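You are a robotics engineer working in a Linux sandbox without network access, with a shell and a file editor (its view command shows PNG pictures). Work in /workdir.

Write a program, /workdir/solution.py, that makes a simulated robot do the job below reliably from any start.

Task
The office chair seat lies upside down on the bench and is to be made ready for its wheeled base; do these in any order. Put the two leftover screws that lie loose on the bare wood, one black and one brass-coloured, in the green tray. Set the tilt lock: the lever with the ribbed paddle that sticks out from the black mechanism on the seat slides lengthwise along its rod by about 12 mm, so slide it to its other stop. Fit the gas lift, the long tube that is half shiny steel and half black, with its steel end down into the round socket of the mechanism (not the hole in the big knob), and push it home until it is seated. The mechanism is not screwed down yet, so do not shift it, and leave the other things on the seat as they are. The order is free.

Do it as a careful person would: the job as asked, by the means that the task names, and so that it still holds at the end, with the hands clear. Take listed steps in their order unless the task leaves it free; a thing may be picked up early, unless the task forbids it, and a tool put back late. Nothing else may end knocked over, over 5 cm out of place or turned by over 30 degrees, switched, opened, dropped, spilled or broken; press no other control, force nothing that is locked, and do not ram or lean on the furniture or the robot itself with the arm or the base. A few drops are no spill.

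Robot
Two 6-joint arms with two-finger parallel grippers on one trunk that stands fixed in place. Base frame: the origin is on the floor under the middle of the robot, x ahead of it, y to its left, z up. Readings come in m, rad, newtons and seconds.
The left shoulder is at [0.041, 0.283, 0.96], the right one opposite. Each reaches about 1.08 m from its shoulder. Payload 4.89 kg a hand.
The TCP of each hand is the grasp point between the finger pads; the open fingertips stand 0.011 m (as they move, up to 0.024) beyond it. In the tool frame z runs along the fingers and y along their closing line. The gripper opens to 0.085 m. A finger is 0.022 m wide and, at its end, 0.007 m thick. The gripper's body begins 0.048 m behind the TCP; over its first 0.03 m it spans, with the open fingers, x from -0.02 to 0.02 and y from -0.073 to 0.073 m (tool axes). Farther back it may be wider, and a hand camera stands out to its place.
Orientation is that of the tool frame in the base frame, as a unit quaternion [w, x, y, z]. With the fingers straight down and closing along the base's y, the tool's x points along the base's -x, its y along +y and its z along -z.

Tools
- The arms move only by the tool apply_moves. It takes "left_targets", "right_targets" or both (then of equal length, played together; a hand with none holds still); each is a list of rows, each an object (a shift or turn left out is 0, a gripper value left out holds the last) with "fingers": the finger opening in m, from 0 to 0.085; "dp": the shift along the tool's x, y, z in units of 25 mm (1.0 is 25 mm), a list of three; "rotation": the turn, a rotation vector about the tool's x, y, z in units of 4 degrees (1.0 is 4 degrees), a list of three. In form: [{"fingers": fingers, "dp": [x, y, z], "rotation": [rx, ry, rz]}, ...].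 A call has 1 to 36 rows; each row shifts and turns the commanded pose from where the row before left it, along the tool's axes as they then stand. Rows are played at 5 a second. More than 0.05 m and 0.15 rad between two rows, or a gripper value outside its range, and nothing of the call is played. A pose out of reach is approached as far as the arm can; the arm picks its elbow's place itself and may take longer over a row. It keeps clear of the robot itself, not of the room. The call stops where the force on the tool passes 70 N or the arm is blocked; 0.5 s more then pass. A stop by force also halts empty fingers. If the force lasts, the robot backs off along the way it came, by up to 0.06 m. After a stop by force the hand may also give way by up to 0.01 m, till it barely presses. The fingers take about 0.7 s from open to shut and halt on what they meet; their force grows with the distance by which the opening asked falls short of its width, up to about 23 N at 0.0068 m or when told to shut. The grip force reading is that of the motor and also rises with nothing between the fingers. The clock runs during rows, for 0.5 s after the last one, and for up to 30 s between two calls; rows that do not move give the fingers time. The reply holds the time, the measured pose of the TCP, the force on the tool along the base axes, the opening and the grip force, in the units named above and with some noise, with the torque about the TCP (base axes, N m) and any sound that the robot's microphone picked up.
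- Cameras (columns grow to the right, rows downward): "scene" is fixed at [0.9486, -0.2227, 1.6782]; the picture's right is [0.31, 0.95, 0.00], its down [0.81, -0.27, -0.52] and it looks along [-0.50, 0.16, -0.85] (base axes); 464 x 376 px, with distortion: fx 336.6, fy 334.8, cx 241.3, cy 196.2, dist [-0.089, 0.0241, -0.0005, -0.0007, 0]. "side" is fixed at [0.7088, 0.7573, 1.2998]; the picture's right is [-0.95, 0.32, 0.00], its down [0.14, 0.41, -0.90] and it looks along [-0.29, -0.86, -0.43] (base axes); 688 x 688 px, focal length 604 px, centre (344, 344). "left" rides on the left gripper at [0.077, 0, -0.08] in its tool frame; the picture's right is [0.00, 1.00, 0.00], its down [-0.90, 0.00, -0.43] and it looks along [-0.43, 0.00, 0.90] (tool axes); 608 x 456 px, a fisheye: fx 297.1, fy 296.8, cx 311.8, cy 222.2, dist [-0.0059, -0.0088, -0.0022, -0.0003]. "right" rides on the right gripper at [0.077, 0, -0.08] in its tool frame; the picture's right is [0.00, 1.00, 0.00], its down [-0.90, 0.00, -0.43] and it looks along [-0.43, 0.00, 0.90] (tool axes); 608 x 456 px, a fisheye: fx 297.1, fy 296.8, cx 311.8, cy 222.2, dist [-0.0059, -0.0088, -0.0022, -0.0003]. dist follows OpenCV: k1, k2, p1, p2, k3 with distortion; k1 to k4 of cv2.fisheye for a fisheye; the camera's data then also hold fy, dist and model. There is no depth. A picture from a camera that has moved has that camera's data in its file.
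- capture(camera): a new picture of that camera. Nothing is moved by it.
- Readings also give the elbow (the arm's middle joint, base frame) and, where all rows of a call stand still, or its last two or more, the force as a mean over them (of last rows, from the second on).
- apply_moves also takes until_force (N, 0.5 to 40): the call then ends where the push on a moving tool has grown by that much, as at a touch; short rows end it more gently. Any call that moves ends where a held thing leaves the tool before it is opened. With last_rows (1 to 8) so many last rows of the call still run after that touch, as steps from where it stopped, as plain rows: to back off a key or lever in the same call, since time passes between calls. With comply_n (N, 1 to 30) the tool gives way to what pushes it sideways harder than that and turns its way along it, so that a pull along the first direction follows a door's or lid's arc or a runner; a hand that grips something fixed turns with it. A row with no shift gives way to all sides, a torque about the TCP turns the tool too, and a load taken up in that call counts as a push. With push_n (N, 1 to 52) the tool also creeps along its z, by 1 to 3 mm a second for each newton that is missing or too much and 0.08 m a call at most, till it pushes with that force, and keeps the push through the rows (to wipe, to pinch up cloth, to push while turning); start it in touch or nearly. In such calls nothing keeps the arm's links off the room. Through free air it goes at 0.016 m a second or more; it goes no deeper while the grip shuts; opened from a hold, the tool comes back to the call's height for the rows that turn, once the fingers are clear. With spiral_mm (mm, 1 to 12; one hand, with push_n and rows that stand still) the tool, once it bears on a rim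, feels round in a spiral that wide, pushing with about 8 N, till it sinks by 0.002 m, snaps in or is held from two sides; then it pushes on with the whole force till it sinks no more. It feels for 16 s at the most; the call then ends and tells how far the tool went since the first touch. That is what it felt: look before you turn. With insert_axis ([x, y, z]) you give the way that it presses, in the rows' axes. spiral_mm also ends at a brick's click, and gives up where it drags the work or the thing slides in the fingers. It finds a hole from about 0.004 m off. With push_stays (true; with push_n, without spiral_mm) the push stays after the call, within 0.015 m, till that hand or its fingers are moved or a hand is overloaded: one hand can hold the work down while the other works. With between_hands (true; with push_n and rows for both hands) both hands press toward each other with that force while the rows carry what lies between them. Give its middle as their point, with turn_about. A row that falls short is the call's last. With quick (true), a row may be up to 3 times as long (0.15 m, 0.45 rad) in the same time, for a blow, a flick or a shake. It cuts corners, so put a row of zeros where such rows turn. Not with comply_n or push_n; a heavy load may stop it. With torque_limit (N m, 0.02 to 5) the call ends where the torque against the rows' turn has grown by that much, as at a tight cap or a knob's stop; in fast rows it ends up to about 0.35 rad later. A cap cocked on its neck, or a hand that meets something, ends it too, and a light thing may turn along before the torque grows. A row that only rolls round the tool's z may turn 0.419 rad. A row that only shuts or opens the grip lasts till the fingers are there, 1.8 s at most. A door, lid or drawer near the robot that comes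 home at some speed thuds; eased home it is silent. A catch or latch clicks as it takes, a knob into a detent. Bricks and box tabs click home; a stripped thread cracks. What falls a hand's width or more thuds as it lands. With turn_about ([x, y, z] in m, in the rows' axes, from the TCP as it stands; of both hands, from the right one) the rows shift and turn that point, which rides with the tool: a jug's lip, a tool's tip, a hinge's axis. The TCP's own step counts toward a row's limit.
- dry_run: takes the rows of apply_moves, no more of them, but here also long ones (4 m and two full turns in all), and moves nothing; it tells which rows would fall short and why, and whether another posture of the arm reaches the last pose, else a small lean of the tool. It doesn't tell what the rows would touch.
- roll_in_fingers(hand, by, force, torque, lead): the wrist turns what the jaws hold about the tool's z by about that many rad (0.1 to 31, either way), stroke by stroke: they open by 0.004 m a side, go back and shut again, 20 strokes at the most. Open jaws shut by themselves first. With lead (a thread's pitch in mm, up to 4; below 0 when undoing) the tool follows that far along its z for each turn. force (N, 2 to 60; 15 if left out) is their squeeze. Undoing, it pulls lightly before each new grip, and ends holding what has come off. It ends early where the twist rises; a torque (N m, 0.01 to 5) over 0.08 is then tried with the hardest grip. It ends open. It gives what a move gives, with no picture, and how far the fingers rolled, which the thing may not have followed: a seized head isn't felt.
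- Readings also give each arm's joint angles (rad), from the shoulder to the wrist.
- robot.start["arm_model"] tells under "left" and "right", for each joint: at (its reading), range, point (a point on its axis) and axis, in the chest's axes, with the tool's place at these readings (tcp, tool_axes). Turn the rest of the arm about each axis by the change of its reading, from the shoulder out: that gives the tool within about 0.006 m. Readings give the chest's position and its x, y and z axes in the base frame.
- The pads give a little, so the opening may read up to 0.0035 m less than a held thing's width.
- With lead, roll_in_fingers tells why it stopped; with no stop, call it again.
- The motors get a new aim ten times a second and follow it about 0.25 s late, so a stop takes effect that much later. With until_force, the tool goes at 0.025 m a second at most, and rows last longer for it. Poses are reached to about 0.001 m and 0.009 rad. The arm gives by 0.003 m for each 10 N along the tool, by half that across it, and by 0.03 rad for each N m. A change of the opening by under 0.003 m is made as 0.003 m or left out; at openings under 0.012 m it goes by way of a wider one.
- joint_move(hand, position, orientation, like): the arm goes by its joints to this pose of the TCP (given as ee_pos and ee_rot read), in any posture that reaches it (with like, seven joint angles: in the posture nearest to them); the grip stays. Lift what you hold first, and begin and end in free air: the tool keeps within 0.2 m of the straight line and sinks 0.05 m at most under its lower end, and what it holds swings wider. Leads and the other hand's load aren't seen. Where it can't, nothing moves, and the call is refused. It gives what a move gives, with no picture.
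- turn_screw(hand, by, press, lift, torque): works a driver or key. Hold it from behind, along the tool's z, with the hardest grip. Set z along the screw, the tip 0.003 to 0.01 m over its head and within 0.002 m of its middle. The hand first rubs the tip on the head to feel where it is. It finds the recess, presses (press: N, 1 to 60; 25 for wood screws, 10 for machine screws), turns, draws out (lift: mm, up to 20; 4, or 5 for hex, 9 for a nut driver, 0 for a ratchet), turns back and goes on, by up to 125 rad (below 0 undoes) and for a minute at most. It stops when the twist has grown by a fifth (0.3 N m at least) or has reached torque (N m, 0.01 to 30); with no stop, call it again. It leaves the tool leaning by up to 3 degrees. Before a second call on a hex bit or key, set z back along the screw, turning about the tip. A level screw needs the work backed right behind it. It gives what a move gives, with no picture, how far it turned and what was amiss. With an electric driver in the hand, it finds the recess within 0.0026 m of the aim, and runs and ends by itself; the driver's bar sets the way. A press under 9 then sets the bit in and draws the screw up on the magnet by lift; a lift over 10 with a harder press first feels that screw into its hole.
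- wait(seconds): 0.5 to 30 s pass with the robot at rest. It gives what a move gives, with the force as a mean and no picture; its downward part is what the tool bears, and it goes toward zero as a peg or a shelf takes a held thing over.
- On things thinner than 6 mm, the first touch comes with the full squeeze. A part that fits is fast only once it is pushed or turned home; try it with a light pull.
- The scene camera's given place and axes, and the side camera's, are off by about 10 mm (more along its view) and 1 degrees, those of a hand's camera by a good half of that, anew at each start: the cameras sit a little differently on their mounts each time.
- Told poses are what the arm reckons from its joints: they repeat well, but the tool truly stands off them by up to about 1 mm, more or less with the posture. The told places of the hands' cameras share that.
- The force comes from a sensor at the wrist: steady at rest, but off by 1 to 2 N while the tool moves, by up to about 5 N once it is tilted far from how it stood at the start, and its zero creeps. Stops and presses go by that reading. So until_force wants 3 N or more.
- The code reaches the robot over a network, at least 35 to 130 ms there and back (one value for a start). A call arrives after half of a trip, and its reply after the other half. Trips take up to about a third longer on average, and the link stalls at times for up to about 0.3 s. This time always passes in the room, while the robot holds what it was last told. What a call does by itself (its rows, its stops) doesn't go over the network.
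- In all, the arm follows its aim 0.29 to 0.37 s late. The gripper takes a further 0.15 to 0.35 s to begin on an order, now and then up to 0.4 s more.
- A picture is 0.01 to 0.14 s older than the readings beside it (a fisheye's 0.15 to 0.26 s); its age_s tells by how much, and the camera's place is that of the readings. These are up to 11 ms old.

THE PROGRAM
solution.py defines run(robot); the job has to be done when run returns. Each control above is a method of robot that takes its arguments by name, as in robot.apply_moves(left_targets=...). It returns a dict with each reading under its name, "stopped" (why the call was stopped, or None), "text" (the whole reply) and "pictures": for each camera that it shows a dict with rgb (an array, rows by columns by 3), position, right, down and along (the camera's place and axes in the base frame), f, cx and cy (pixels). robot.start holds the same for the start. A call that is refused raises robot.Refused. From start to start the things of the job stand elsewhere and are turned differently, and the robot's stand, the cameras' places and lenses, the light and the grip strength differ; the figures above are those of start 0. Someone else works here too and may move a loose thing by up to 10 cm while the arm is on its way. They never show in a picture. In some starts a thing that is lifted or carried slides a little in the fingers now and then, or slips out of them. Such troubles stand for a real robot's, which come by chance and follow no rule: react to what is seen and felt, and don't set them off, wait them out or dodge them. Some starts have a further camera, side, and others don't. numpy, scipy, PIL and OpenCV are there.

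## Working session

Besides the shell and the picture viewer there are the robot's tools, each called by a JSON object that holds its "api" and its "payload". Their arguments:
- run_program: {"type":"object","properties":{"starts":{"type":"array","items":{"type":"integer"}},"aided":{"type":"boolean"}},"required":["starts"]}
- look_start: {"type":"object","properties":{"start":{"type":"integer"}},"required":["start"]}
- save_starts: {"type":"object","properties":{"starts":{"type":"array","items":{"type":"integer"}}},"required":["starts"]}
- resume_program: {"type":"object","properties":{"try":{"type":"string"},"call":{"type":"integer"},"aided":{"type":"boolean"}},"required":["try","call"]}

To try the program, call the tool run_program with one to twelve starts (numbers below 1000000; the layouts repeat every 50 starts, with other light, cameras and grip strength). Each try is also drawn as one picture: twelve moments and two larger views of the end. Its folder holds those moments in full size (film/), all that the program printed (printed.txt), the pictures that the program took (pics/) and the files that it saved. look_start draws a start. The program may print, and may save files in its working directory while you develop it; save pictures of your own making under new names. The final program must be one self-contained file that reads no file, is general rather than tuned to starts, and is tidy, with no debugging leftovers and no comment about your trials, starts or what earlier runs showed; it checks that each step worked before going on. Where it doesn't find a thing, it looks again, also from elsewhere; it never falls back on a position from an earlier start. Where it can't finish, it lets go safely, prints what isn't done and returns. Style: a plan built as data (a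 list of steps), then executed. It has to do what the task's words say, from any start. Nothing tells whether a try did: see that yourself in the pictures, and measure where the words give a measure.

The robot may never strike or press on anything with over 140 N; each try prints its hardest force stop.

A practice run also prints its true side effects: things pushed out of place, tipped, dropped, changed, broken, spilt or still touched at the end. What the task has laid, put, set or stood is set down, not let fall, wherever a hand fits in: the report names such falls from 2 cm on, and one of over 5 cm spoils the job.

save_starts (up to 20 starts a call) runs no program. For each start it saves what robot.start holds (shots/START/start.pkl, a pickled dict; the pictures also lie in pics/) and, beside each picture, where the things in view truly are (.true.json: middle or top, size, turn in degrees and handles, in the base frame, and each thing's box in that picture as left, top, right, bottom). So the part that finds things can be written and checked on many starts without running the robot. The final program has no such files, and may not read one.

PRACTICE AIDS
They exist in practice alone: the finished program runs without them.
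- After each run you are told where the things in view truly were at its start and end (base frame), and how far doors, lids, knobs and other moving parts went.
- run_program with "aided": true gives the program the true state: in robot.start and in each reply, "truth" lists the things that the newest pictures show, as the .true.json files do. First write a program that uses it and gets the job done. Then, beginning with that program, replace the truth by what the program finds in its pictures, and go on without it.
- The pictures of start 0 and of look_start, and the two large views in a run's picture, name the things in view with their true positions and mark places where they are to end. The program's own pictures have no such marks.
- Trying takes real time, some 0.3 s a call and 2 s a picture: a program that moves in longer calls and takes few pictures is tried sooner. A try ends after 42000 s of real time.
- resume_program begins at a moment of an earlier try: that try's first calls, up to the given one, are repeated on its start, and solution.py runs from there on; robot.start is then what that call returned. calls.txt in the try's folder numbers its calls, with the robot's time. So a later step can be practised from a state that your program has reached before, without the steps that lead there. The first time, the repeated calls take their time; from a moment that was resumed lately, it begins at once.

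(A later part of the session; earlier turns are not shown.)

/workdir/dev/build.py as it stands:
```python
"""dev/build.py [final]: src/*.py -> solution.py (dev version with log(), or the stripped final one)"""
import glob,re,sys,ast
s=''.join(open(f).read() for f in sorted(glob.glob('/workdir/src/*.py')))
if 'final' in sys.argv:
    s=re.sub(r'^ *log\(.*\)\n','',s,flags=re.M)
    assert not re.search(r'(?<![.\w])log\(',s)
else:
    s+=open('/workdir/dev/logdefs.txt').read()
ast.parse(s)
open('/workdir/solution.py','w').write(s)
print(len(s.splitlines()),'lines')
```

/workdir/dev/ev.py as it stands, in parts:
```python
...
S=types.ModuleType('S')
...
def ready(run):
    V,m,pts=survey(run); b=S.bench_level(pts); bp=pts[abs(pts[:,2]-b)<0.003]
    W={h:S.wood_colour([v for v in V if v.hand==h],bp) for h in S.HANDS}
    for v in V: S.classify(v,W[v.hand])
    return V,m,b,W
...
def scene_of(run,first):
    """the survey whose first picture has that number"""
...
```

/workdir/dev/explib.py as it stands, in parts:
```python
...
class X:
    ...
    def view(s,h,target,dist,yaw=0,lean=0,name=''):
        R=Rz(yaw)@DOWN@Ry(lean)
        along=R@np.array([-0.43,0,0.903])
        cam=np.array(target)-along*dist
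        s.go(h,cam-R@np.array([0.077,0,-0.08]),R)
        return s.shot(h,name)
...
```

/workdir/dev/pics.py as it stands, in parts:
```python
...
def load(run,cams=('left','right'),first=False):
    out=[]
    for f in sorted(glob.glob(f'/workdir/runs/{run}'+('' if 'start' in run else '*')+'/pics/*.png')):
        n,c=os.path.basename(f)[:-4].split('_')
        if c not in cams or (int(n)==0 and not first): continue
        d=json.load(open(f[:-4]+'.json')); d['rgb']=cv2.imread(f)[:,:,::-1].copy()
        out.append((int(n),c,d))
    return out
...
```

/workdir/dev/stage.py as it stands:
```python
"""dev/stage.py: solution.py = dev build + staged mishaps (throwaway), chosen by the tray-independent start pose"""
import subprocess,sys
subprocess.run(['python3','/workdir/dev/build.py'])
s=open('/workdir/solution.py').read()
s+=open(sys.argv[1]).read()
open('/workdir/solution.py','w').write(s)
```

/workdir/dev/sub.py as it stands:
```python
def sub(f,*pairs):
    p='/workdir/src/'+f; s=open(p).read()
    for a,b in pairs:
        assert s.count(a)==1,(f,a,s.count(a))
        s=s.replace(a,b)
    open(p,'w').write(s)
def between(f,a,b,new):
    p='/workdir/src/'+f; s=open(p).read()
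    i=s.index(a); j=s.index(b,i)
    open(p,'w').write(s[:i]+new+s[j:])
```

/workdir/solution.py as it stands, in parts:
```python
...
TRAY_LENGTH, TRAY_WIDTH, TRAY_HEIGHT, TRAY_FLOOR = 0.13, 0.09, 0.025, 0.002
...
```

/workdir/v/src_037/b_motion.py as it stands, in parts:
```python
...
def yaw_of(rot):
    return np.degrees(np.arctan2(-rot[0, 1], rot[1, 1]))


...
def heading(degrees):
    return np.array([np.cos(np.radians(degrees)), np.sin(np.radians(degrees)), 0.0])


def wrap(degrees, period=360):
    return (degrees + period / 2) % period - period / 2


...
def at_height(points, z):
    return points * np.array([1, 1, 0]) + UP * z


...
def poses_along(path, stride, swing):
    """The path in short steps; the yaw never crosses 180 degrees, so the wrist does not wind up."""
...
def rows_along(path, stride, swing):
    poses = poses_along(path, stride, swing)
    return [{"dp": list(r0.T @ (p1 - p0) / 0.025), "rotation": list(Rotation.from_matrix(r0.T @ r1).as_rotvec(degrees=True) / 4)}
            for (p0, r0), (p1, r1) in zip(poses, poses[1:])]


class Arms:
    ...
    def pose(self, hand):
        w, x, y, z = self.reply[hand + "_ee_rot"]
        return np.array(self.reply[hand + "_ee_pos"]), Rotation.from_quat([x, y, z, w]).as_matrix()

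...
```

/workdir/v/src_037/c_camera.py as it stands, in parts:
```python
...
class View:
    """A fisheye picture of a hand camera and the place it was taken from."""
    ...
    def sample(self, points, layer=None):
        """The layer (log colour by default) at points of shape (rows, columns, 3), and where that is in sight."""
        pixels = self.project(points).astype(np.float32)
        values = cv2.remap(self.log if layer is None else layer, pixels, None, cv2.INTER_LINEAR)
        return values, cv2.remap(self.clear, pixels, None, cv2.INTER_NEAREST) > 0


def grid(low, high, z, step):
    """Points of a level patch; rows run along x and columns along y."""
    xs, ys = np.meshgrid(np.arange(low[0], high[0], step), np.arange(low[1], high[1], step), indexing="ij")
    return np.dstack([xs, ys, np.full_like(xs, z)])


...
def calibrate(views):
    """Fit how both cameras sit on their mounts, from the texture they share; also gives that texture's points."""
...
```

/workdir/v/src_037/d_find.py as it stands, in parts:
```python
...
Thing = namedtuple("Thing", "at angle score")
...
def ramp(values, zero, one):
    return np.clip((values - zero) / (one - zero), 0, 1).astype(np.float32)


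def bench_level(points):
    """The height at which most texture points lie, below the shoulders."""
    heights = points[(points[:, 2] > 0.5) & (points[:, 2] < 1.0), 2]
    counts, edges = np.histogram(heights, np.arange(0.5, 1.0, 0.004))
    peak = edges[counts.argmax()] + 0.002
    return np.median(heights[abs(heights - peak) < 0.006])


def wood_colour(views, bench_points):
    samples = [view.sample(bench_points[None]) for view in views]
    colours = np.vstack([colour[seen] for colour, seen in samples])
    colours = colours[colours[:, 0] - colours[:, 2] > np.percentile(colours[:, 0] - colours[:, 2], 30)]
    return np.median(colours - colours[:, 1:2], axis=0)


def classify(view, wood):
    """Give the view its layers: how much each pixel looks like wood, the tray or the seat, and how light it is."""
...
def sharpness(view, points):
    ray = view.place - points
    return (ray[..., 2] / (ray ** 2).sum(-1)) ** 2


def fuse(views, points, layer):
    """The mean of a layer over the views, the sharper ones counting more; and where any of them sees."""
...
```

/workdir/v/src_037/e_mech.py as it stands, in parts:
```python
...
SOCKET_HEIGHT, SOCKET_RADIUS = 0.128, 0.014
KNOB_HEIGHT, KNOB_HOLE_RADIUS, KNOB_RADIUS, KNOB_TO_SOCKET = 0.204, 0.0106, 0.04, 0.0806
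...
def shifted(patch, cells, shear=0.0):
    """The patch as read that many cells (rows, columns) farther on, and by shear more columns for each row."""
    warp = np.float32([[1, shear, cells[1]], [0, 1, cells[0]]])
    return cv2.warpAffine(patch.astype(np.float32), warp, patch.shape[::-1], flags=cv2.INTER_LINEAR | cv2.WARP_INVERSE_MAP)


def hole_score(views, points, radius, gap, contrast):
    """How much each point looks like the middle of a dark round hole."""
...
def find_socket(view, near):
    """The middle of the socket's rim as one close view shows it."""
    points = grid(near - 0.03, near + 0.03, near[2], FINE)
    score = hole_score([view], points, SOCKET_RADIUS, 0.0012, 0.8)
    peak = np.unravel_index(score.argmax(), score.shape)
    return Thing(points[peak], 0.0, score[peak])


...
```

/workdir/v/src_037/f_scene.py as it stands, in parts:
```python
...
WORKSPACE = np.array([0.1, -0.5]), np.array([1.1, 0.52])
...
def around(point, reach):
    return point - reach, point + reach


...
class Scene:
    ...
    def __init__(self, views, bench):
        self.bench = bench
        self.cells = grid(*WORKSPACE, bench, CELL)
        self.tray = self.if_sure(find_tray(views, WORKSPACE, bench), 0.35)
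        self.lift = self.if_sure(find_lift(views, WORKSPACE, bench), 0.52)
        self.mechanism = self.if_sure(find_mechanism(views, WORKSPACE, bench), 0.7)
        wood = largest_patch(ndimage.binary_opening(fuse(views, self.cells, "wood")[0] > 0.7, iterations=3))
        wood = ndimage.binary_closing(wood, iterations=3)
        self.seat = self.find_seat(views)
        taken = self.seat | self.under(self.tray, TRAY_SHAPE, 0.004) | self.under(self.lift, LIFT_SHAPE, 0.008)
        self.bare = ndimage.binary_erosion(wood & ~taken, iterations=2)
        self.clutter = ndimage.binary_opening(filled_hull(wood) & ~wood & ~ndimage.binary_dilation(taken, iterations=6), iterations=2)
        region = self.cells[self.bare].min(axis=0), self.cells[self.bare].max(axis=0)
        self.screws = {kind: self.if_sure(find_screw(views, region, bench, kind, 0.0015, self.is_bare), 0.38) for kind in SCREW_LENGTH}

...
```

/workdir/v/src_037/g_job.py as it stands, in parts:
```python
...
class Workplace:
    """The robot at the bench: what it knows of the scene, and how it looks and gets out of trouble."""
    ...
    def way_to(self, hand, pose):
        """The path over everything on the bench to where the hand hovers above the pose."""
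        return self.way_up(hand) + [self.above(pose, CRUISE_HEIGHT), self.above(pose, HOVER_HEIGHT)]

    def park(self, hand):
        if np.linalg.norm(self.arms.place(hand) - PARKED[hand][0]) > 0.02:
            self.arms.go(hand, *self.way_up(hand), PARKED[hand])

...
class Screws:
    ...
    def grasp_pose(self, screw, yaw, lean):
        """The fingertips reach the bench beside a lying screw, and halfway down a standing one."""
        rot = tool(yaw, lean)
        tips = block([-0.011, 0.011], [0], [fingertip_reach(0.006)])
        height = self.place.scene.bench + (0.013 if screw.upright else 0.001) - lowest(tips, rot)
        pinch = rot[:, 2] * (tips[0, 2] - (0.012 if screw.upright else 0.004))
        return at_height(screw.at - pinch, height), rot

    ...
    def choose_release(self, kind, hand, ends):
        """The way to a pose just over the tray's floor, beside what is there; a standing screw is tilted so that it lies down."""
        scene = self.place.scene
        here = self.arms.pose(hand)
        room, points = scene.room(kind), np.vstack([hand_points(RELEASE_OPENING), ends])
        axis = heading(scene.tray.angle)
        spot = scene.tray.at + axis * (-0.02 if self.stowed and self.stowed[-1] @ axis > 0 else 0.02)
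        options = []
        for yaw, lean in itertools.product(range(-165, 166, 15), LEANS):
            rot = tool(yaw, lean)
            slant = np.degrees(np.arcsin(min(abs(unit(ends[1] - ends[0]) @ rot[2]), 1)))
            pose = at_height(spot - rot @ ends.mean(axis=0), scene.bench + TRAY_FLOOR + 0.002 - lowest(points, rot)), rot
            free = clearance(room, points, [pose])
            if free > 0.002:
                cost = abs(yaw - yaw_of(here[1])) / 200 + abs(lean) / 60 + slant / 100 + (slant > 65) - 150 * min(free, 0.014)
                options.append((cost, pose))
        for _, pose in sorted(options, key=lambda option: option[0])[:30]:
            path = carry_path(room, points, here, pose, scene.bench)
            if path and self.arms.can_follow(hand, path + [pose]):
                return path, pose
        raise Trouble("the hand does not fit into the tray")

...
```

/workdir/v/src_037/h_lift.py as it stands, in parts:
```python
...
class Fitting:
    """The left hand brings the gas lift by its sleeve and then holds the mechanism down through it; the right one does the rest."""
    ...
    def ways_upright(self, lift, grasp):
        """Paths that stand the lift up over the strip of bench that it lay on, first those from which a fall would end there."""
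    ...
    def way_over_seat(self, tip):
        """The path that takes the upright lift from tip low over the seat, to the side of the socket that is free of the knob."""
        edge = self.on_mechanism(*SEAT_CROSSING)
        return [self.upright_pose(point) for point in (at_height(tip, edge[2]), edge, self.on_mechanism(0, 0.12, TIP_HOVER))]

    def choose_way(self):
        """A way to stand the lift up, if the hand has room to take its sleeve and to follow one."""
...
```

```bash
cd /workdir && cat > dev/st3.py <<'E'


def run(robot):
    """Test only: why do the reach queries fail from here?"""
    place = Workplace(robot)
    fit, arms = Fitting(place), place.arms
    print(robot.start["left_joint angles"], robot.start["left_elbow"], arms.place("left"), arms.place("right"))
    place.scene = type("S", (), {"bench": 0.7505})()
    lift = Thing(np.array([0.6415, 0.2645, 0.7755]), 0.8, 1)
    fit.mechanism = Thing(np.array([0.919, -0.0545, 0.8785]), -4, 1)
    grasp = fit.grasp_pose(lift)
    fit.axis = grasp[1].T @ heading(0.8)
    fit.tip = -fit.axis * 0.225
    path = next(fit.ways_upright(lift, grasp))
    full = place.way_to("left", grasp) + [grasp] + path + fit.way_over_seat(path[-1][0] + path[-1][1] @ fit.tip)
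    for again in range(2):
        poses = [arms.pose("left")] + full
        print([np.round(p, 2).tolist() for p, _ in poses_along(poses, 0.3, 0.6)])
        print(robot.dry_run(left_targets=rows_along(poses, 0.3, 0.6))["text"][:700])
        place.park("left")
        print(arms.reply["left_joint angles"])
E
python3 dev/stage.py dev/st3.py
```

```text
1352 lines
```

{"api": "resume_program", "payload": {"try": "037_start1002", "call": 61}}

```text
start 1002: the program ran to its end; ended at 134 s after 3 calls; force stops 0; side effects: none; picture: runs/038_start1002/film.png
truly, at the start (base frame, m): extra long blackened cross-head screw middle [0.515, -0.035, 0.754], turned -90.0 degrees; green parts tray middle [0.335, -0.119, 0.762], turned 105.0 degrees; brass-coloured cross-head screw middle [0.538, 0.224, 0.764], turned -10.0 degrees; tilt lock slide of the height lever middle [0.942, -0.01, 0.861], slid to 0.0 (shut 0.0, open 0.012); tilt housing middle [0.882, -0.053, 0.856], turned to -0.0 degrees (shut 0.0, open 14.0); scrap of clear wrapping film middle [0.666, -0.225, 0.83], its own corners [[0.646, -0.188, 0.825], [0.636, -0.257, 0.825], [0.685, -0.259, 0.825], [0.694, -0.201, 0.825]], 87% lying open; black screwdriver middle [0.743, -0.17, 0.838], turned -147.0 degrees; gas lift middle [0.585, 0.266, 0.775], turned 90.0 degrees; long cross-head screw middle [0.756, -0.008, 0.829], turned -37.0 degrees; cross-head screw middle [0.754, -0.031, 0.829], turned -62.0 degrees; tilt tension knob middle [0.84, -0.047, 0.911], turned to 360.0 degrees (shut 0.0, open 1080.0); cross-head screw middle [0.808, 0.14, 0.815], turned -90.0 degrees; cross-head screw middle [0.765, -0.037, 0.829], turned -78.0 degrees; washer middle [0.769, -0.049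, 0.826], turned -90.0 degrees; gas lift sleeve middle [0.729, 0.266, 0.775], turned to 0.0 degrees (shut 0.0, open 360.0)
truly, at the end (base frame, m): extra long blackened cross-head screw middle [0.33, -0.101, 0.758], turned -92.0 degrees; green parts tray middle [0.335, -0.119, 0.762], turned 105.0 degrees; brass-coloured cross-head screw middle [0.348, -0.141, 0.758], turned -126.0 degrees; tilt lock slide of the height lever middle [0.942, -0.01, 0.861], slid to 0.0 (shut 0.0, open 0.012); tilt housing middle [0.882, -0.053, 0.856], turned to -0.0 degrees (shut 0.0, open 14.0); cross-head screw middle [0.624, 0.574, 0.758], turned 174.0 degrees; cross-head screw middle [0.613, 0.6, 0.758], turned -82.0 degrees; cross-head screw middle [0.618, 0.624, 0.758], turned -126.0 degrees; red screw tray middle [0.63, 0.61, 0.762], turned -90.0 degrees; cross-head screw middle [0.613, 0.642, 0.758], turned -114.0 degrees; cross-head screw middle [0.651, 0.577, 0.758], turned -54.0 degrees; cross-head screw middle [0.642, 0.618, 0.758], turned 140.0 degrees; gas lift release pin middle [0.436, 0.266, 0.775], slid to -0.0 (shut 0.0, open 0.007); gas lift middle [0.585, 0.266, 0.775], turned 90.0 degrees; driver bit middle [0.74, 0.612, 0.77], turned to 0.0 degrees (shut 0.0, open 360.0); scrap of clear wrapping film middle [0.666, -0.225, 0.83], its own corners [[0.646, -0.188, 0.825], [0.636, -0.257, 0.825], [0.685, -0.259, 0.825], [0.694, -0.201, 0.825]], 87% lying open
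truly, parts that move: tilt lock slide of the height lever slides from 0 (shut) to 12 (open) mm: 0 at the start, 0 to 0 on the way, 0 at the end; tilt housing turns from 0 (shut) to 14 (open) degrees: -0 at the start, -0 to -0 on the way, -0 at the end; tilt tension knob turns from 0 (shut) to 1080 (open) degrees: 360 at the start, 360 to 360 on the way, 360 at the end; gas lift sleeve turns from 0 (shut) to 360 (open) degrees: 0 at the start, 0 to 0 on the way, 0 at the end; sliding end of the gas lift slides from 0 (shut) to 85 (open) mm: 0.5 at the start, 0.5 to 0.5 on the way, 0.5 at the end; height lever turns from 0 (shut) to 25 (open) degrees: -0 at the start, -0 to -0 on the way, -0 at the end; right bench drawer slides from 0 (shut) to 330 (open) mm: 0 at the start, 0 to 0 on the way, 0 at the end; driver bit turns from 0 (shut) to 360 (open) degrees: 0 at the start, 0 to 0 on the way, 0 at the end
[0.873, 0.384, 0.0, 1.751, 2.077, 1.504, 0.871] [0.1571, 0.294, 1.3541] [ 0.3156 -0.1183  0.8982] [ 0.449  -0.519   1.0806]
[[0.32, -0.12, 0.9], [0.32, -0.12, 1.0], [0.49, 0.07, 1.0], [0.66, 0.26, 1.0], [0.66, 0.26, 0.9], [0.66, 0.26, 0.78], [0.66, 0.26, 0.86], [0.63, 0.26, 0.93], [0.57, 0.26, 0.98], [0.5, 0.26, 1.0], [0.5, 0.26, 1.05], [0.5, 0.26, 1.09], [0.77, 0.2, 1.09], [0.93, 0.07, 1.15]]
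every row is in reach
[-0.595, -0.262, 0.0, 1.96, 1.693, 1.571, -0.588]
[[0.45, 0.52, 1.08], [0.4, 0.31, 1.05], [0.36, 0.09, 1.03], [0.32, -0.12, 1.0], [0.49, 0.07, 1.0], [0.66, 0.26, 1.0], [0.66, 0.26, 0.9], [0.66, 0.26, 0.78], [0.66, 0.26, 0.86], [0.63, 0.26, 0.93], [0.57, 0.26, 0.98], [0.5, 0.26, 1.0], [0.5, 0.26, 1.05], [0.5, 0.26, 1.09], [0.77, 0.2, 1.09], [0.93, 0.07, 1.15]]
every row is in reach
[-0.595, -0.262, 0.0, 1.96, 1.693, 1.571, -0.588]
```

```bash
cd /workdir && python3 dev/build.py; grep "^scene" runs/037_start1002/log.txt | cut -c1-200; cat > /tmp/d.py <<'E'
from ev import *
sc,V=scene_of('037_start1002',0)
sc.screws={'black':None,'brass':None}
print(sc.mechanism)
def cf(h,path):
    print(len(path),[np.round(p,2).tolist()+[round(S.yaw_of(r))] for p,r in path[4:]]); return False
F=S.Fitting(types.SimpleNamespace(arms=types.SimpleNamespace(can_follow=cf),scene=sc,way_to=lambda *a:[])); F.mechanism=sc.mechanism
F.choose_way()
E
dev/py /tmp/d.py | cut -c1-200
```

```text
1352 lines
scene 0.7505 ([0.335 -0.1195 0.7755] 105.8 0.7571) ([0.6415 0.2645 0.7755] 0.8 0.7577) ([0.919 -0.0545 0.8785] -57 0.9867) {black:([0.516 -0.0345 0.7555] 18 False 0.7848) brass:([0.5385 0.2235 0.7765]
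scene 0.7507 ([0.3365 -0.1195 0.7757] 105 0.7419) ([0.641 0.322 0.7757] 0.8 0.7577) ([0.919 -0.0545 0.8787] -4 0.9879) {black:None brass:None}
Thing(at=array([ 0.919 , -0.0545,  0.8785]), angle=np.float64(-57.0), score=np.float32(0.9872492))
8 [[0.5, 0.26, 1.0, 1], [0.5, 0.26, 1.09, -88], [1.03, 0.22, 1.09, -88], [1.02, 0.01, 1.15, -88]]
8 [[0.5, 0.26, 1.0, -88], [0.5, 0.26, 1.09, -88], [1.03, 0.22, 1.09, -88], [1.02, 0.01, 1.15, -88]]
8 [[0.55, 0.26, 1.0, 1], [0.55, 0.26, 1.09, -88], [1.03, 0.22, 1.09, -88], [1.02, 0.01, 1.15, -88]]
8 [[0.55, 0.26, 1.0, -88], [0.55, 0.26, 1.09, -88], [1.03, 0.22, 1.09, -88], [1.02, 0.01, 1.15, -88]]
8 [[0.6, 0.26, 1.0, 1], [0.6, 0.26, 1.09, -88], [1.03, 0.22, 1.09, -88], [1.02, 0.01, 1.15, -88]]
8 [[0.6, 0.26, 1.0, -88], [0.6, 0.26, 1.09, -88], [1.03, 0.22, 1.09, -88], [1.02, 0.01, 1.15, -88]]
8 [[0.66, 0.26, 1.0, 1], [0.66, 0.26, 1.09, -88], [1.03, 0.22, 1.09, -88], [1.02, 0.01, 1.15, -88]]
8 [[0.66, 0.26, 1.0, -88], [0.66, 0.26, 1.09, -88], [1.03, 0.22, 1.09, -88], [1.02, 0.01, 1.15, -88]]
8 [[0.74, 0.27, 1.0, 1], [0.74, 0.27, 1.09, -88], [1.03, 0.22, 1.09, -88], [1.02, 0.01, 1.15, -88]]
8 [[0.74, 0.27, 1.0, -88], [0.74, 0.27, 1.09, -88], [1.03, 0.22, 1.09, -88], [1.02, 0.01, 1.15, -88]]
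```

```bash
cd /workdir; cat > /tmp/d.py <<'E'
from ev import *
sc,V=scene_of('037_start1002',0)
at=sc.mechanism.at
P=S.grid(at-0.14,at+0.14,sc.bench+S.KNOB_HEIGHT,0.0015)
light,seen=S.fuse(V,P,'light')
k=S.hole_score(V,P,S.KNOB_HOLE_RADIUS,0.0025,0.25)
def im(a,lo,hi): return cv2.resize((np.clip((a-lo)/(hi-lo),0,1)*255).astype(np.uint8)[::-1,::-1],(250,250))
tiles=[im(light,-3,1),im(k,0,1)]
for v in V:
    l,s=v.sample(P,v.light)
    if s.mean()>0.3: tiles.append(im(np.where(s,l,1),-3,1))
tiles=(tiles+[tiles[0]*0]*10)[:10]
cv2.imwrite('/workdir/v/k1002.png',np.vstack([np.hstack(tiles[:5]),np.hstack(tiles[5:])]))
E
dev/py /tmp/d.py; grep -h "^scene" runs/0{24,25,26,27,30,32,34,37}*/log.txt | sed -E 's/.*\) \(\[([^]]*)\] ([-0-9.e]+) ([0-9.]+)\) \{.*/\2/' | sort -n | uniq -c | tr '\n' ' '
```

```text
      1 -57       1 -7       8 -6      33 -5      27 -4       2 -3       1 scene 0.7507 ([0.3255 -0.0235 0.7757] 140.8 0.7948) None ([0.8695 -0.0545 0.8787] -5 0.9932) {black:None brass:None}       1 scene 0.751 ([0.327 -0.022 0.776] 140.8 0.7976) None ([0.8695 -0.053 0.879] -4 0.9938) {black:None brass:None}       1 scene 0.7511 ([0.3245 -0.0235 0.7761] 140 0.7865) None ([0.8695 -0.053 0.8791] -3 0.9902) {black:None brass:None}       1 scene 0.7511 ([0.326 -0.0235 0.7761] 140.8 0.796) None ([0.8695 -0.053 0.8791] -4 0.9908) {black:None brass:None}       1 scene 0.7515 ([0.327 -0.022 0.7765] 140.8 0.798) None ([0.8695 -0.053 0.8795] -5 0.9925) {black:None brass:None} grep: runs/024*/log.txt: No such file or directory
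```

View /workdir/v/k1002.png

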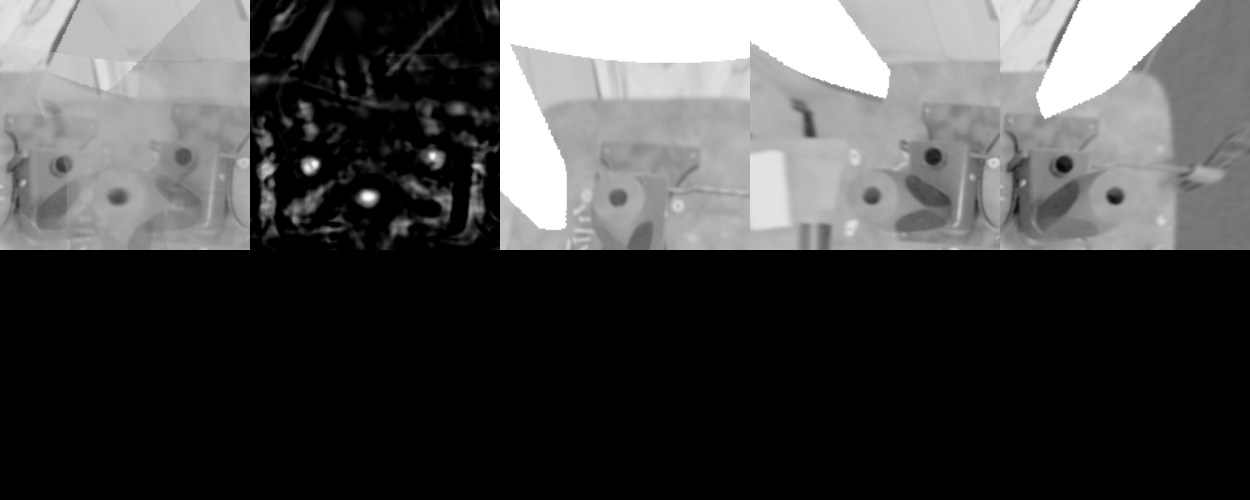

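```bash
cd /workdir && cat > /tmp/e.py <<'E'
import sys; sys.path.insert(0,'/workdir/dev')
from sub import *
between('e_mech.py',"def hole_score(","def find_socket(",'''def hole_score(views, points, radius, gap, contrast):
    """How much each point looks like the middle of a dark round hole."""
    step = points[1, 0, 0] - points[0, 0, 0]
    light, seen = fuse(views, points, "light")
    rays = [heading(angle) / step for angle in range(0, 360, 15)]
    rises = [(shifted(light, ray * (radius + gap)) - shifted(light, ray * (radius - gap)))
             * (shifted(seen, ray * (radius + gap)) * shifted(seen, ray * (radius - gap)) > 0.99) for ray in rays]
    return np.tanh(np.array(rises) / contrast).mean(axis=0)


def rough_holes(views, points, radius):
    return hole_score(views, points, radius, 0.0025, 0.25)


def agreed_holes(views, points, radius):
    """A hole at another height lies elsewhere for each view, so here each view has a vote of its own."""
    weights = np.array([view.sample(points)[1] * np.sqrt(sharpness(view, points)) for view in views])
    votes = sum(weight * rough_holes([view], points, radius) for view, weight in zip(views, weights) if weight.any())
    return votes / np.maximum(weights.sum(axis=0), 1e-9) * ramp((weights > 0).sum(axis=0), 0, 2)


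def pair_holes(views, region, bench, holes):
    step = 0.0015
    points = grid(*region, bench + SOCKET_HEIGHT, step)
    socket, knob = holes(views, points, SOCKET_RADIUS), holes(views, at_height(points, bench + KNOB_HEIGHT), KNOB_HOLE_RADIUS)
    best = Thing(None, 0.0, -1.0)
    for angle in np.arange(-180, 180, 1.0):
        score = (socket + shifted(knob, -heading(angle) * KNOB_TO_SOCKET / step)) / 2
        peak = np.unravel_index(score.argmax(), score.shape)
        if score[peak] > best.score:
            best = Thing(points[peak], angle, score[peak])
    return best


def find_mechanism(views, region, bench):
    """The middle of the socket's rim and its bearing from the knob, told apart by their sizes and heights."""
    return pair_holes(views, around(pair_holes(views, region, bench, rough_holes).at, 0.24), bench, agreed_holes)


''')
E
python3 /tmp/e.py; cat > /tmp/d.py <<'E'
from ev import *
from multiprocessing import Pool
cv2.setNumThreads(1)
def one(run):
    V,m,b,W=ready(run)
    t=time.time(); r=S.find_mechanism(V,S.WORKSPACE,b); dt=time.time()-t
    step=0.0015; P=S.grid(*S.around(r.at,0.24),b+S.SOCKET_HEIGHT,step)
    so=S.agreed_holes(V,P,S.SOCKET_RADIUS); kn=S.agreed_holes(V,S.at_height(P,b+S.KNOB_HEIGHT),S.KNOB_HOLE_RADIUS)
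    near=np.linalg.norm(P-r.at,axis=-1)<0.012; rival=0
    for a in np.arange(-180,180,1.0):
        sc=(so+S.shifted(kn,-S.heading(a)*S.KNOB_TO_SOCKET/step))/2
        if abs(S.wrap(a-r.angle))<12: sc=np.where(near,0,sc)
        rival=max(rival,sc.max())
    return run,r.at,r.angle,r.score,rival,so[near].max(),dt
runs=sorted(os.path.basename(d) for p in ('027','032','034','037') for d in glob.glob(f'/workdir/runs/{p}_start*'))
with Pool(2) as p: R=p.map(one,runs)
pickle.dump(R,open('/workdir/v/mech_eval.pkl','wb'))
err=np.array([[(r[1][0]-0.0195+0.025)%0.05-0.025,(r[1][1]+0.0035+0.025)%0.05-0.025] for r in R])*1000
print(len(R),'err',err.min(0),err.max(0),'angles',sorted(int(r[2]) for r in R))
print('true',np.sort([r[3] for r in R]).round(2)); print('rival',np.sort([r[4] for r in R]).round(2)); print('margin',min(r[3]-r[4] for r in R),'time',max(r[6] for r in R))
E
time dev/py /tmp/d.py
```

```text
35 err [-2. -3.] [1.5 2.5] angles [-7, -7, -6, -6, -6, -6, -5, -5, -5, -5, -5, -5, -5, -5, -5, -5, -5, -5, -5, -5, -5, -5, -5, -5, -5, -4, -4, -4, -4, -4, -4, -4, -4, -3, -3]
true [0.72 0.72 0.73 0.74 0.79 0.79 0.8  0.8  0.81 0.81 0.82 0.84 0.84 0.84 0.85 0.85 0.85 0.86 0.86 0.86 0.86 0.87 0.87 0.88 0.88 0.88 0.89 0.89 0.89 0.9  0.91 0.91 0.92
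 0.93 0.95]
rival [0.59 0.61 0.62 0.62 0.63 0.63 0.63 0.64 0.64 0.64 0.66 0.66 0.67 0.67 0.67 0.67 0.68 0.69 0.69 0.69 0.7  0.7  0.72 0.72 0.73 0.73 0.73 0.74 0.75 0.75 0.75 0.75 0.76
 0.77 0.77]
margin 0.02182164129050601 time 7.65333366394043
real	3m27.742s
user	5m25.162s
sys	0m13.608s
```

```bash
cd /workdir && cat > /tmp/d.py <<'E'
from ev import *
from multiprocessing import Pool
cv2.setNumThreads(1)
R=pickle.load(open('/workdir/v/mech_eval.pkl','rb'))
def one(r):
    run,at,ang=r[:3]
    V,m,b,W=ready(run)
    P=S.grid(*S.around(at,0.2),b+S.SOCKET_HEIGHT,0.0015); Q=S.at_height(P,b+S.KNOB_HEIGHT)
    f=lambda X,rad:[(S.rough_holes([v],X,rad).astype(np.float16),(v.sample(X)[1]*np.sqrt(S.sharpness(v,X))).astype(np.float16)) for v in V if v.sample(X)[1].any()]
    return run,at,ang,f(P,S.SOCKET_RADIUS),f(Q,S.KNOB_HOLE_RADIUS),S.rough_holes(V,P,S.SOCKET_RADIUS),S.rough_holes(V,Q,S.KNOB_HOLE_RADIUS)
with Pool(2) as p: D=p.map(one,R)
pickle.dump(D,open('/workdir/v/mech_votes.pkl','wb'))
for (run,at,ang,so,kn,_,_),r in sorted(zip(D,R),key=lambda x:x[1][3]-x[1][4])[:6]:
    c=133; k=(c-S.heading(ang)[:2]*S.KNOB_TO_SOCKET/0.0015).round().astype(int)
    print(run,at[:2],'%.2f %.2f'%r[3:5],'\n  so',[('%.2f'%s[c,c],'%.1f'%w[c,c]) for s,w in so if w[c,c]>0],'\n  kn',[('%.2f'%s[tuple(k)],'%.1f'%w[tuple(k)]) for s,w in kn if w[tuple(k)]>0])
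E
dev/py /tmp/d.py | tr -d "'"
```

```text
032_start24 [ 0.919 -0.005] 0.80 0.77 
  so [(0.49, 1.6), (1.00, 1.6), (0.96, 1.8)] 
  kn [(0.66, 2.1), (0.88, 1.6), (0.35, 0.5), (0.88, 2.2)]
034_start224 [ 0.919 -0.005] 0.84 0.75 
  so [(0.44, 1.6), (0.97, 1.6), (0.98, 1.9)] 
  kn [(0.66, 1.5), (1.00, 2.3)]
032_start34 [ 0.919  -0.0545] 0.73 0.64 
  so [(-0.24, 1.7), (1.00, 1.9), (0.93, 1.6)] 
  kn [(1.00, 2.3), (0.92, 2.0), (0.77, 1.8)]
037_start519 [ 0.8185 -0.053 ] 0.87 0.76 
  so [(0.52, 0.9), (0.97, 2.2), (0.99, 2.0), (0.57, 0.9), (0.99, 1.9)] 
  kn [(0.77, 0.9), (0.96, 3.1), (0.79, 1.9), (0.09, 0.2), (0.41, 0.8), (0.84, 2.0)]
027_start23 [ 0.8185 -0.053 ] 0.86 0.75 
  so [(0.84, 1.0), (0.99, 2.3), (0.99, 2.1), (0.51, 0.9), (0.99, 1.9)] 
  kn [(0.72, 1.0), (0.99, 3.3), (0.82, 2.0), (0.08, 0.2), (0.43, 0.7), (0.62, 2.0)]
032_start26 [ 0.919 -0.056] 0.74 0.63 
  so [(-0.19, 1.8), (0.98, 2.0), (0.88, 1.6)] 
  kn [(0.99, 2.4), (0.92, 2.1), (0.43, 0.6), (0.92, 1.8)]
```

```bash
cd /workdir && cat > /tmp/d.py <<'E'
from ev import *
D=pickle.load(open('/workdir/v/mech_votes.pkl','rb'))
def mean(L):
    s=np.array([x[0] for x in L],np.float32); w=np.array([x[1] for x in L],np.float32)
    return (s*w).sum(0)/np.maximum(w.sum(0),1e-9)
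def second(L): return np.sort(np.array([x[0] for x in L],np.float32),axis=0)[-2]
for name,f in (('second',lambda L,r:second(L)),('second+fused',lambda L,r:(second(L)+r)/2),('min(second,fused)',lambda L,r:np.minimum(second(L),r)),('second+mean',lambda L,r:(second(L)+mean(L))/2)):
    T=[];Rv=[];A=[];E=[]
    for run,at,ang,so,kn,rs,rk in D:
        a,k=f(so,rs),f(kn,rk); ii,jj=np.indices(a.shape); near=np.hypot(ii-133.3,jj-133.3)<8; t=(0,);r=0
        for g in np.arange(-180,180,1.0):
            sc=(a+S.shifted(k,-S.heading(g)*S.KNOB_TO_SOCKET/0.0015))/2
            if abs(g+4.5)<12:
                p=np.unravel_index(np.where(near,sc,0).argmax(),sc.shape); t=max(t,(sc[p],g,p)); sc=np.where(near,0,sc)
            r=max(r,sc.max())
        T.append(t[0]);Rv.append(r);A.append(t[1]); xy=at[:2]-0.2+0.0015*np.array(t[2]); E.append([(xy[0]-0.0195+0.025)%0.05-0.025,(xy[1]+0.0035+0.025)%0.05-0.025])
    T,Rv,E=np.array(T),np.array(Rv),np.array(E)*1000
    print(name,'true',np.sort(T)[:3].round(2),'rival',np.sort(Rv)[-3:].round(2),'margin',np.sort(T-Rv)[:3].round(2),'ang',min(A),max(A),'err',E.min(0),E.max(0))
E
dev/py /tmp/d.py
```

```text
second true [0.9  0.91 0.92] rival [0.8  0.81 0.84] margin [0.14 0.18 0.18] ang -6.0 -2.0 err [-2.5 -2. ] [1.5 2. ]
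second+fused true [0.94 0.94 0.96] rival [0.81 0.82 0.82] margin [0.15 0.15 0.15] ang -6.0 -2.0 err [-2.5 -1.5] [1.5 1.5]
min(second,fused) true [0.9  0.91 0.92] rival [0.78 0.78 0.8 ] margin [0.19 0.19 0.19] ang -6.0 -2.0 err [-2.5 -2. ] [1.5 1.5]
second+mean true [0.84 0.84 0.85] rival [0.72 0.72 0.73] margin [0.13 0.14 0.16] ang -6.0 -3.0 err [-2.5 -2. ] [1.5 2. ]
```

```bash
cd /workdir && cat > /tmp/e.py <<'E'
import sys; sys.path.insert(0,'/workdir/dev')
from sub import *
between('e_mech.py',"def agreed_holes(","def pair_holes(",'''def agreed_holes(views, points, radius):
    """A hole at another height lies elsewhere for each view, so two views must show it at the same point."""
    votes = np.sort([rough_holes([view], points, radius) for view in views], axis=0)
    return np.minimum(votes[-2], rough_holes(views, points, radius))


''')
sub('f_scene.py',("find_mechanism(views, WORKSPACE, bench), 0.7)","find_mechanism(views, WORKSPACE, bench), 0.8)"))
E
python3 /tmp/e.py; python3 dev/build.py; cat > /tmp/d.py <<'E'
from ev import *
from multiprocessing import Pool
cv2.setNumThreads(1)
def one(job):
    P=[p for p in load(job[0]) if p[0]>=job[1]]
    V=[S.View(d,c,0.085,np.zeros(6)) for n,c,d in P[:12]]
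    m,pts=S.calibrate(V); b=S.bench_level(pts); bp=pts[abs(pts[:,2]-b)<0.003]
    W={h:S.wood_colour([v for v in V if v.hand==h],bp) for h in S.HANDS}
    for v in V: S.classify(v,W[v.hand])
    t=time.time(); r=S.find_mechanism(V,S.WORKSPACE,b)
    return f'{job[0][4:]}:{r.at[:2].round(3)} {r.angle:.0f} {r.score:.2f} {time.time()-t:.0f}s'
jobs=[('037_start1002',0),('037_start814',0),('032_start24',0),('034_start103',181),('034_start103',211),('034_start103',240)]
with Pool(2) as p: print(*p.map(one,jobs),sep='\n')
E
dev/py /tmp/d.py
```

```text
1365 lines
start1002:[ 0.917 -0.056] -7 0.97 4s
start814:[ 0.868 -0.003] -2 0.93 4s
start24:[ 0.919 -0.003] -1 0.93 5s
start103:[ 0.919 -0.105] -4 0.99 4s
start103:[ 0.92  -0.102] -3 0.91 5s
start103:[ 0.919 -0.104] -3 0.99 4s
```

```bash
cd /workdir && python3 - <<'E'
s=open('/tmp/d.py').read()
E
cat > /tmp/f.py <<'E'
from ev import *
D=pickle.load(open('/workdir/v/mech_votes.pkl','rb'))
def second(L): return np.sort(np.array([x[0] for x in L],np.float32),axis=0)[-2]
for sg in (0.01,1.0,1.5):
    f=lambda L,r:cv2.GaussianBlur(np.minimum(second(L),r),(0,0),sg)
    T=[];Rv=[];A=[];E=[]
    for run,at,ang,so,kn,rs,rk in D:
        a,k=f(so,rs),f(kn,rk); ii,jj=np.indices(a.shape); near=np.hypot(ii-133.3,jj-133.3)<8; t=(0,);r=0
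        for g in np.arange(-180,180,1.0):
            sc=(a+S.shifted(k,-S.heading(g)*S.KNOB_TO_SOCKET/0.0015))/2
            if abs(g+4.5)<12:
                p=np.unravel_index(np.where(near,sc,0).argmax(),sc.shape); t=max(t,(sc[p],g,p)); sc=np.where(near,0,sc)
            r=max(r,sc.max())
        T.append(t[0]);Rv.append(r);A.append(t[1]); xy=at[:2]-0.2+0.0015*np.array(t[2]); E.append([(xy[0]-0.0195+0.025)%0.05-0.025,(xy[1]+0.0035+0.025)%0.05-0.025])
    T,Rv,E=np.array(T),np.array(Rv),np.array(E)*1000
    print(sg,'true',np.sort(T)[:3].round(2),'rival',np.sort(Rv)[-3:].round(2),'margin',np.sort(T-Rv)[:3].round(2),'ang',min(A),max(A),np.std(A).round(2),'err',E.min(0),E.max(0))
E
dev/py /tmp/f.py
```

```text
0.01 true [0.9  0.91 0.92] rival [0.78 0.78 0.8 ] margin [0.19 0.19 0.19] ang -6.0 -2.0 0.99 err [-2.5 -2. ] [1.5 1.5]
1.0 true [0.83 0.83 0.86] rival [0.71 0.71 0.72] margin [0.17 0.17 0.2 ] ang -6.0 -4.0 0.51 err [-2.5 -1.5] [1.5 0.5]
1.5 true [0.75 0.76 0.79] rival [0.66 0.67 0.68] margin [0.15 0.16 0.17] ang -6.0 -4.0 0.6 err [-2.5 -2. ] [1.5 0.5]
```

```bash
cd /workdir && cat > /tmp/e.py <<'E'
import sys; sys.path.insert(0,'/workdir/dev')
from sub import *
sub('e_mech.py',("    return np.minimum(votes[-2], rough_holes(views, points, radius))","    return cv2.GaussianBlur(np.minimum(votes[-2], rough_holes(views, points, radius)), (0, 0), 1.0)"))
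sub('f_scene.py',("find_mechanism(views, WORKSPACE, bench), 0.8)","find_mechanism(views, WORKSPACE, bench), 0.74)"))
sub('g_job.py',("scene.bench + TRAY_FLOOR + 0.002 - lowest","scene.bench + TRAY_FLOOR + 0.004 - lowest"))
E
python3 /tmp/e.py; python3 dev/build.py; cp solution.py v/sol_039.py; rm -rf v/src_039; cp -r src v/src_039
```

```text
1365 lines
```

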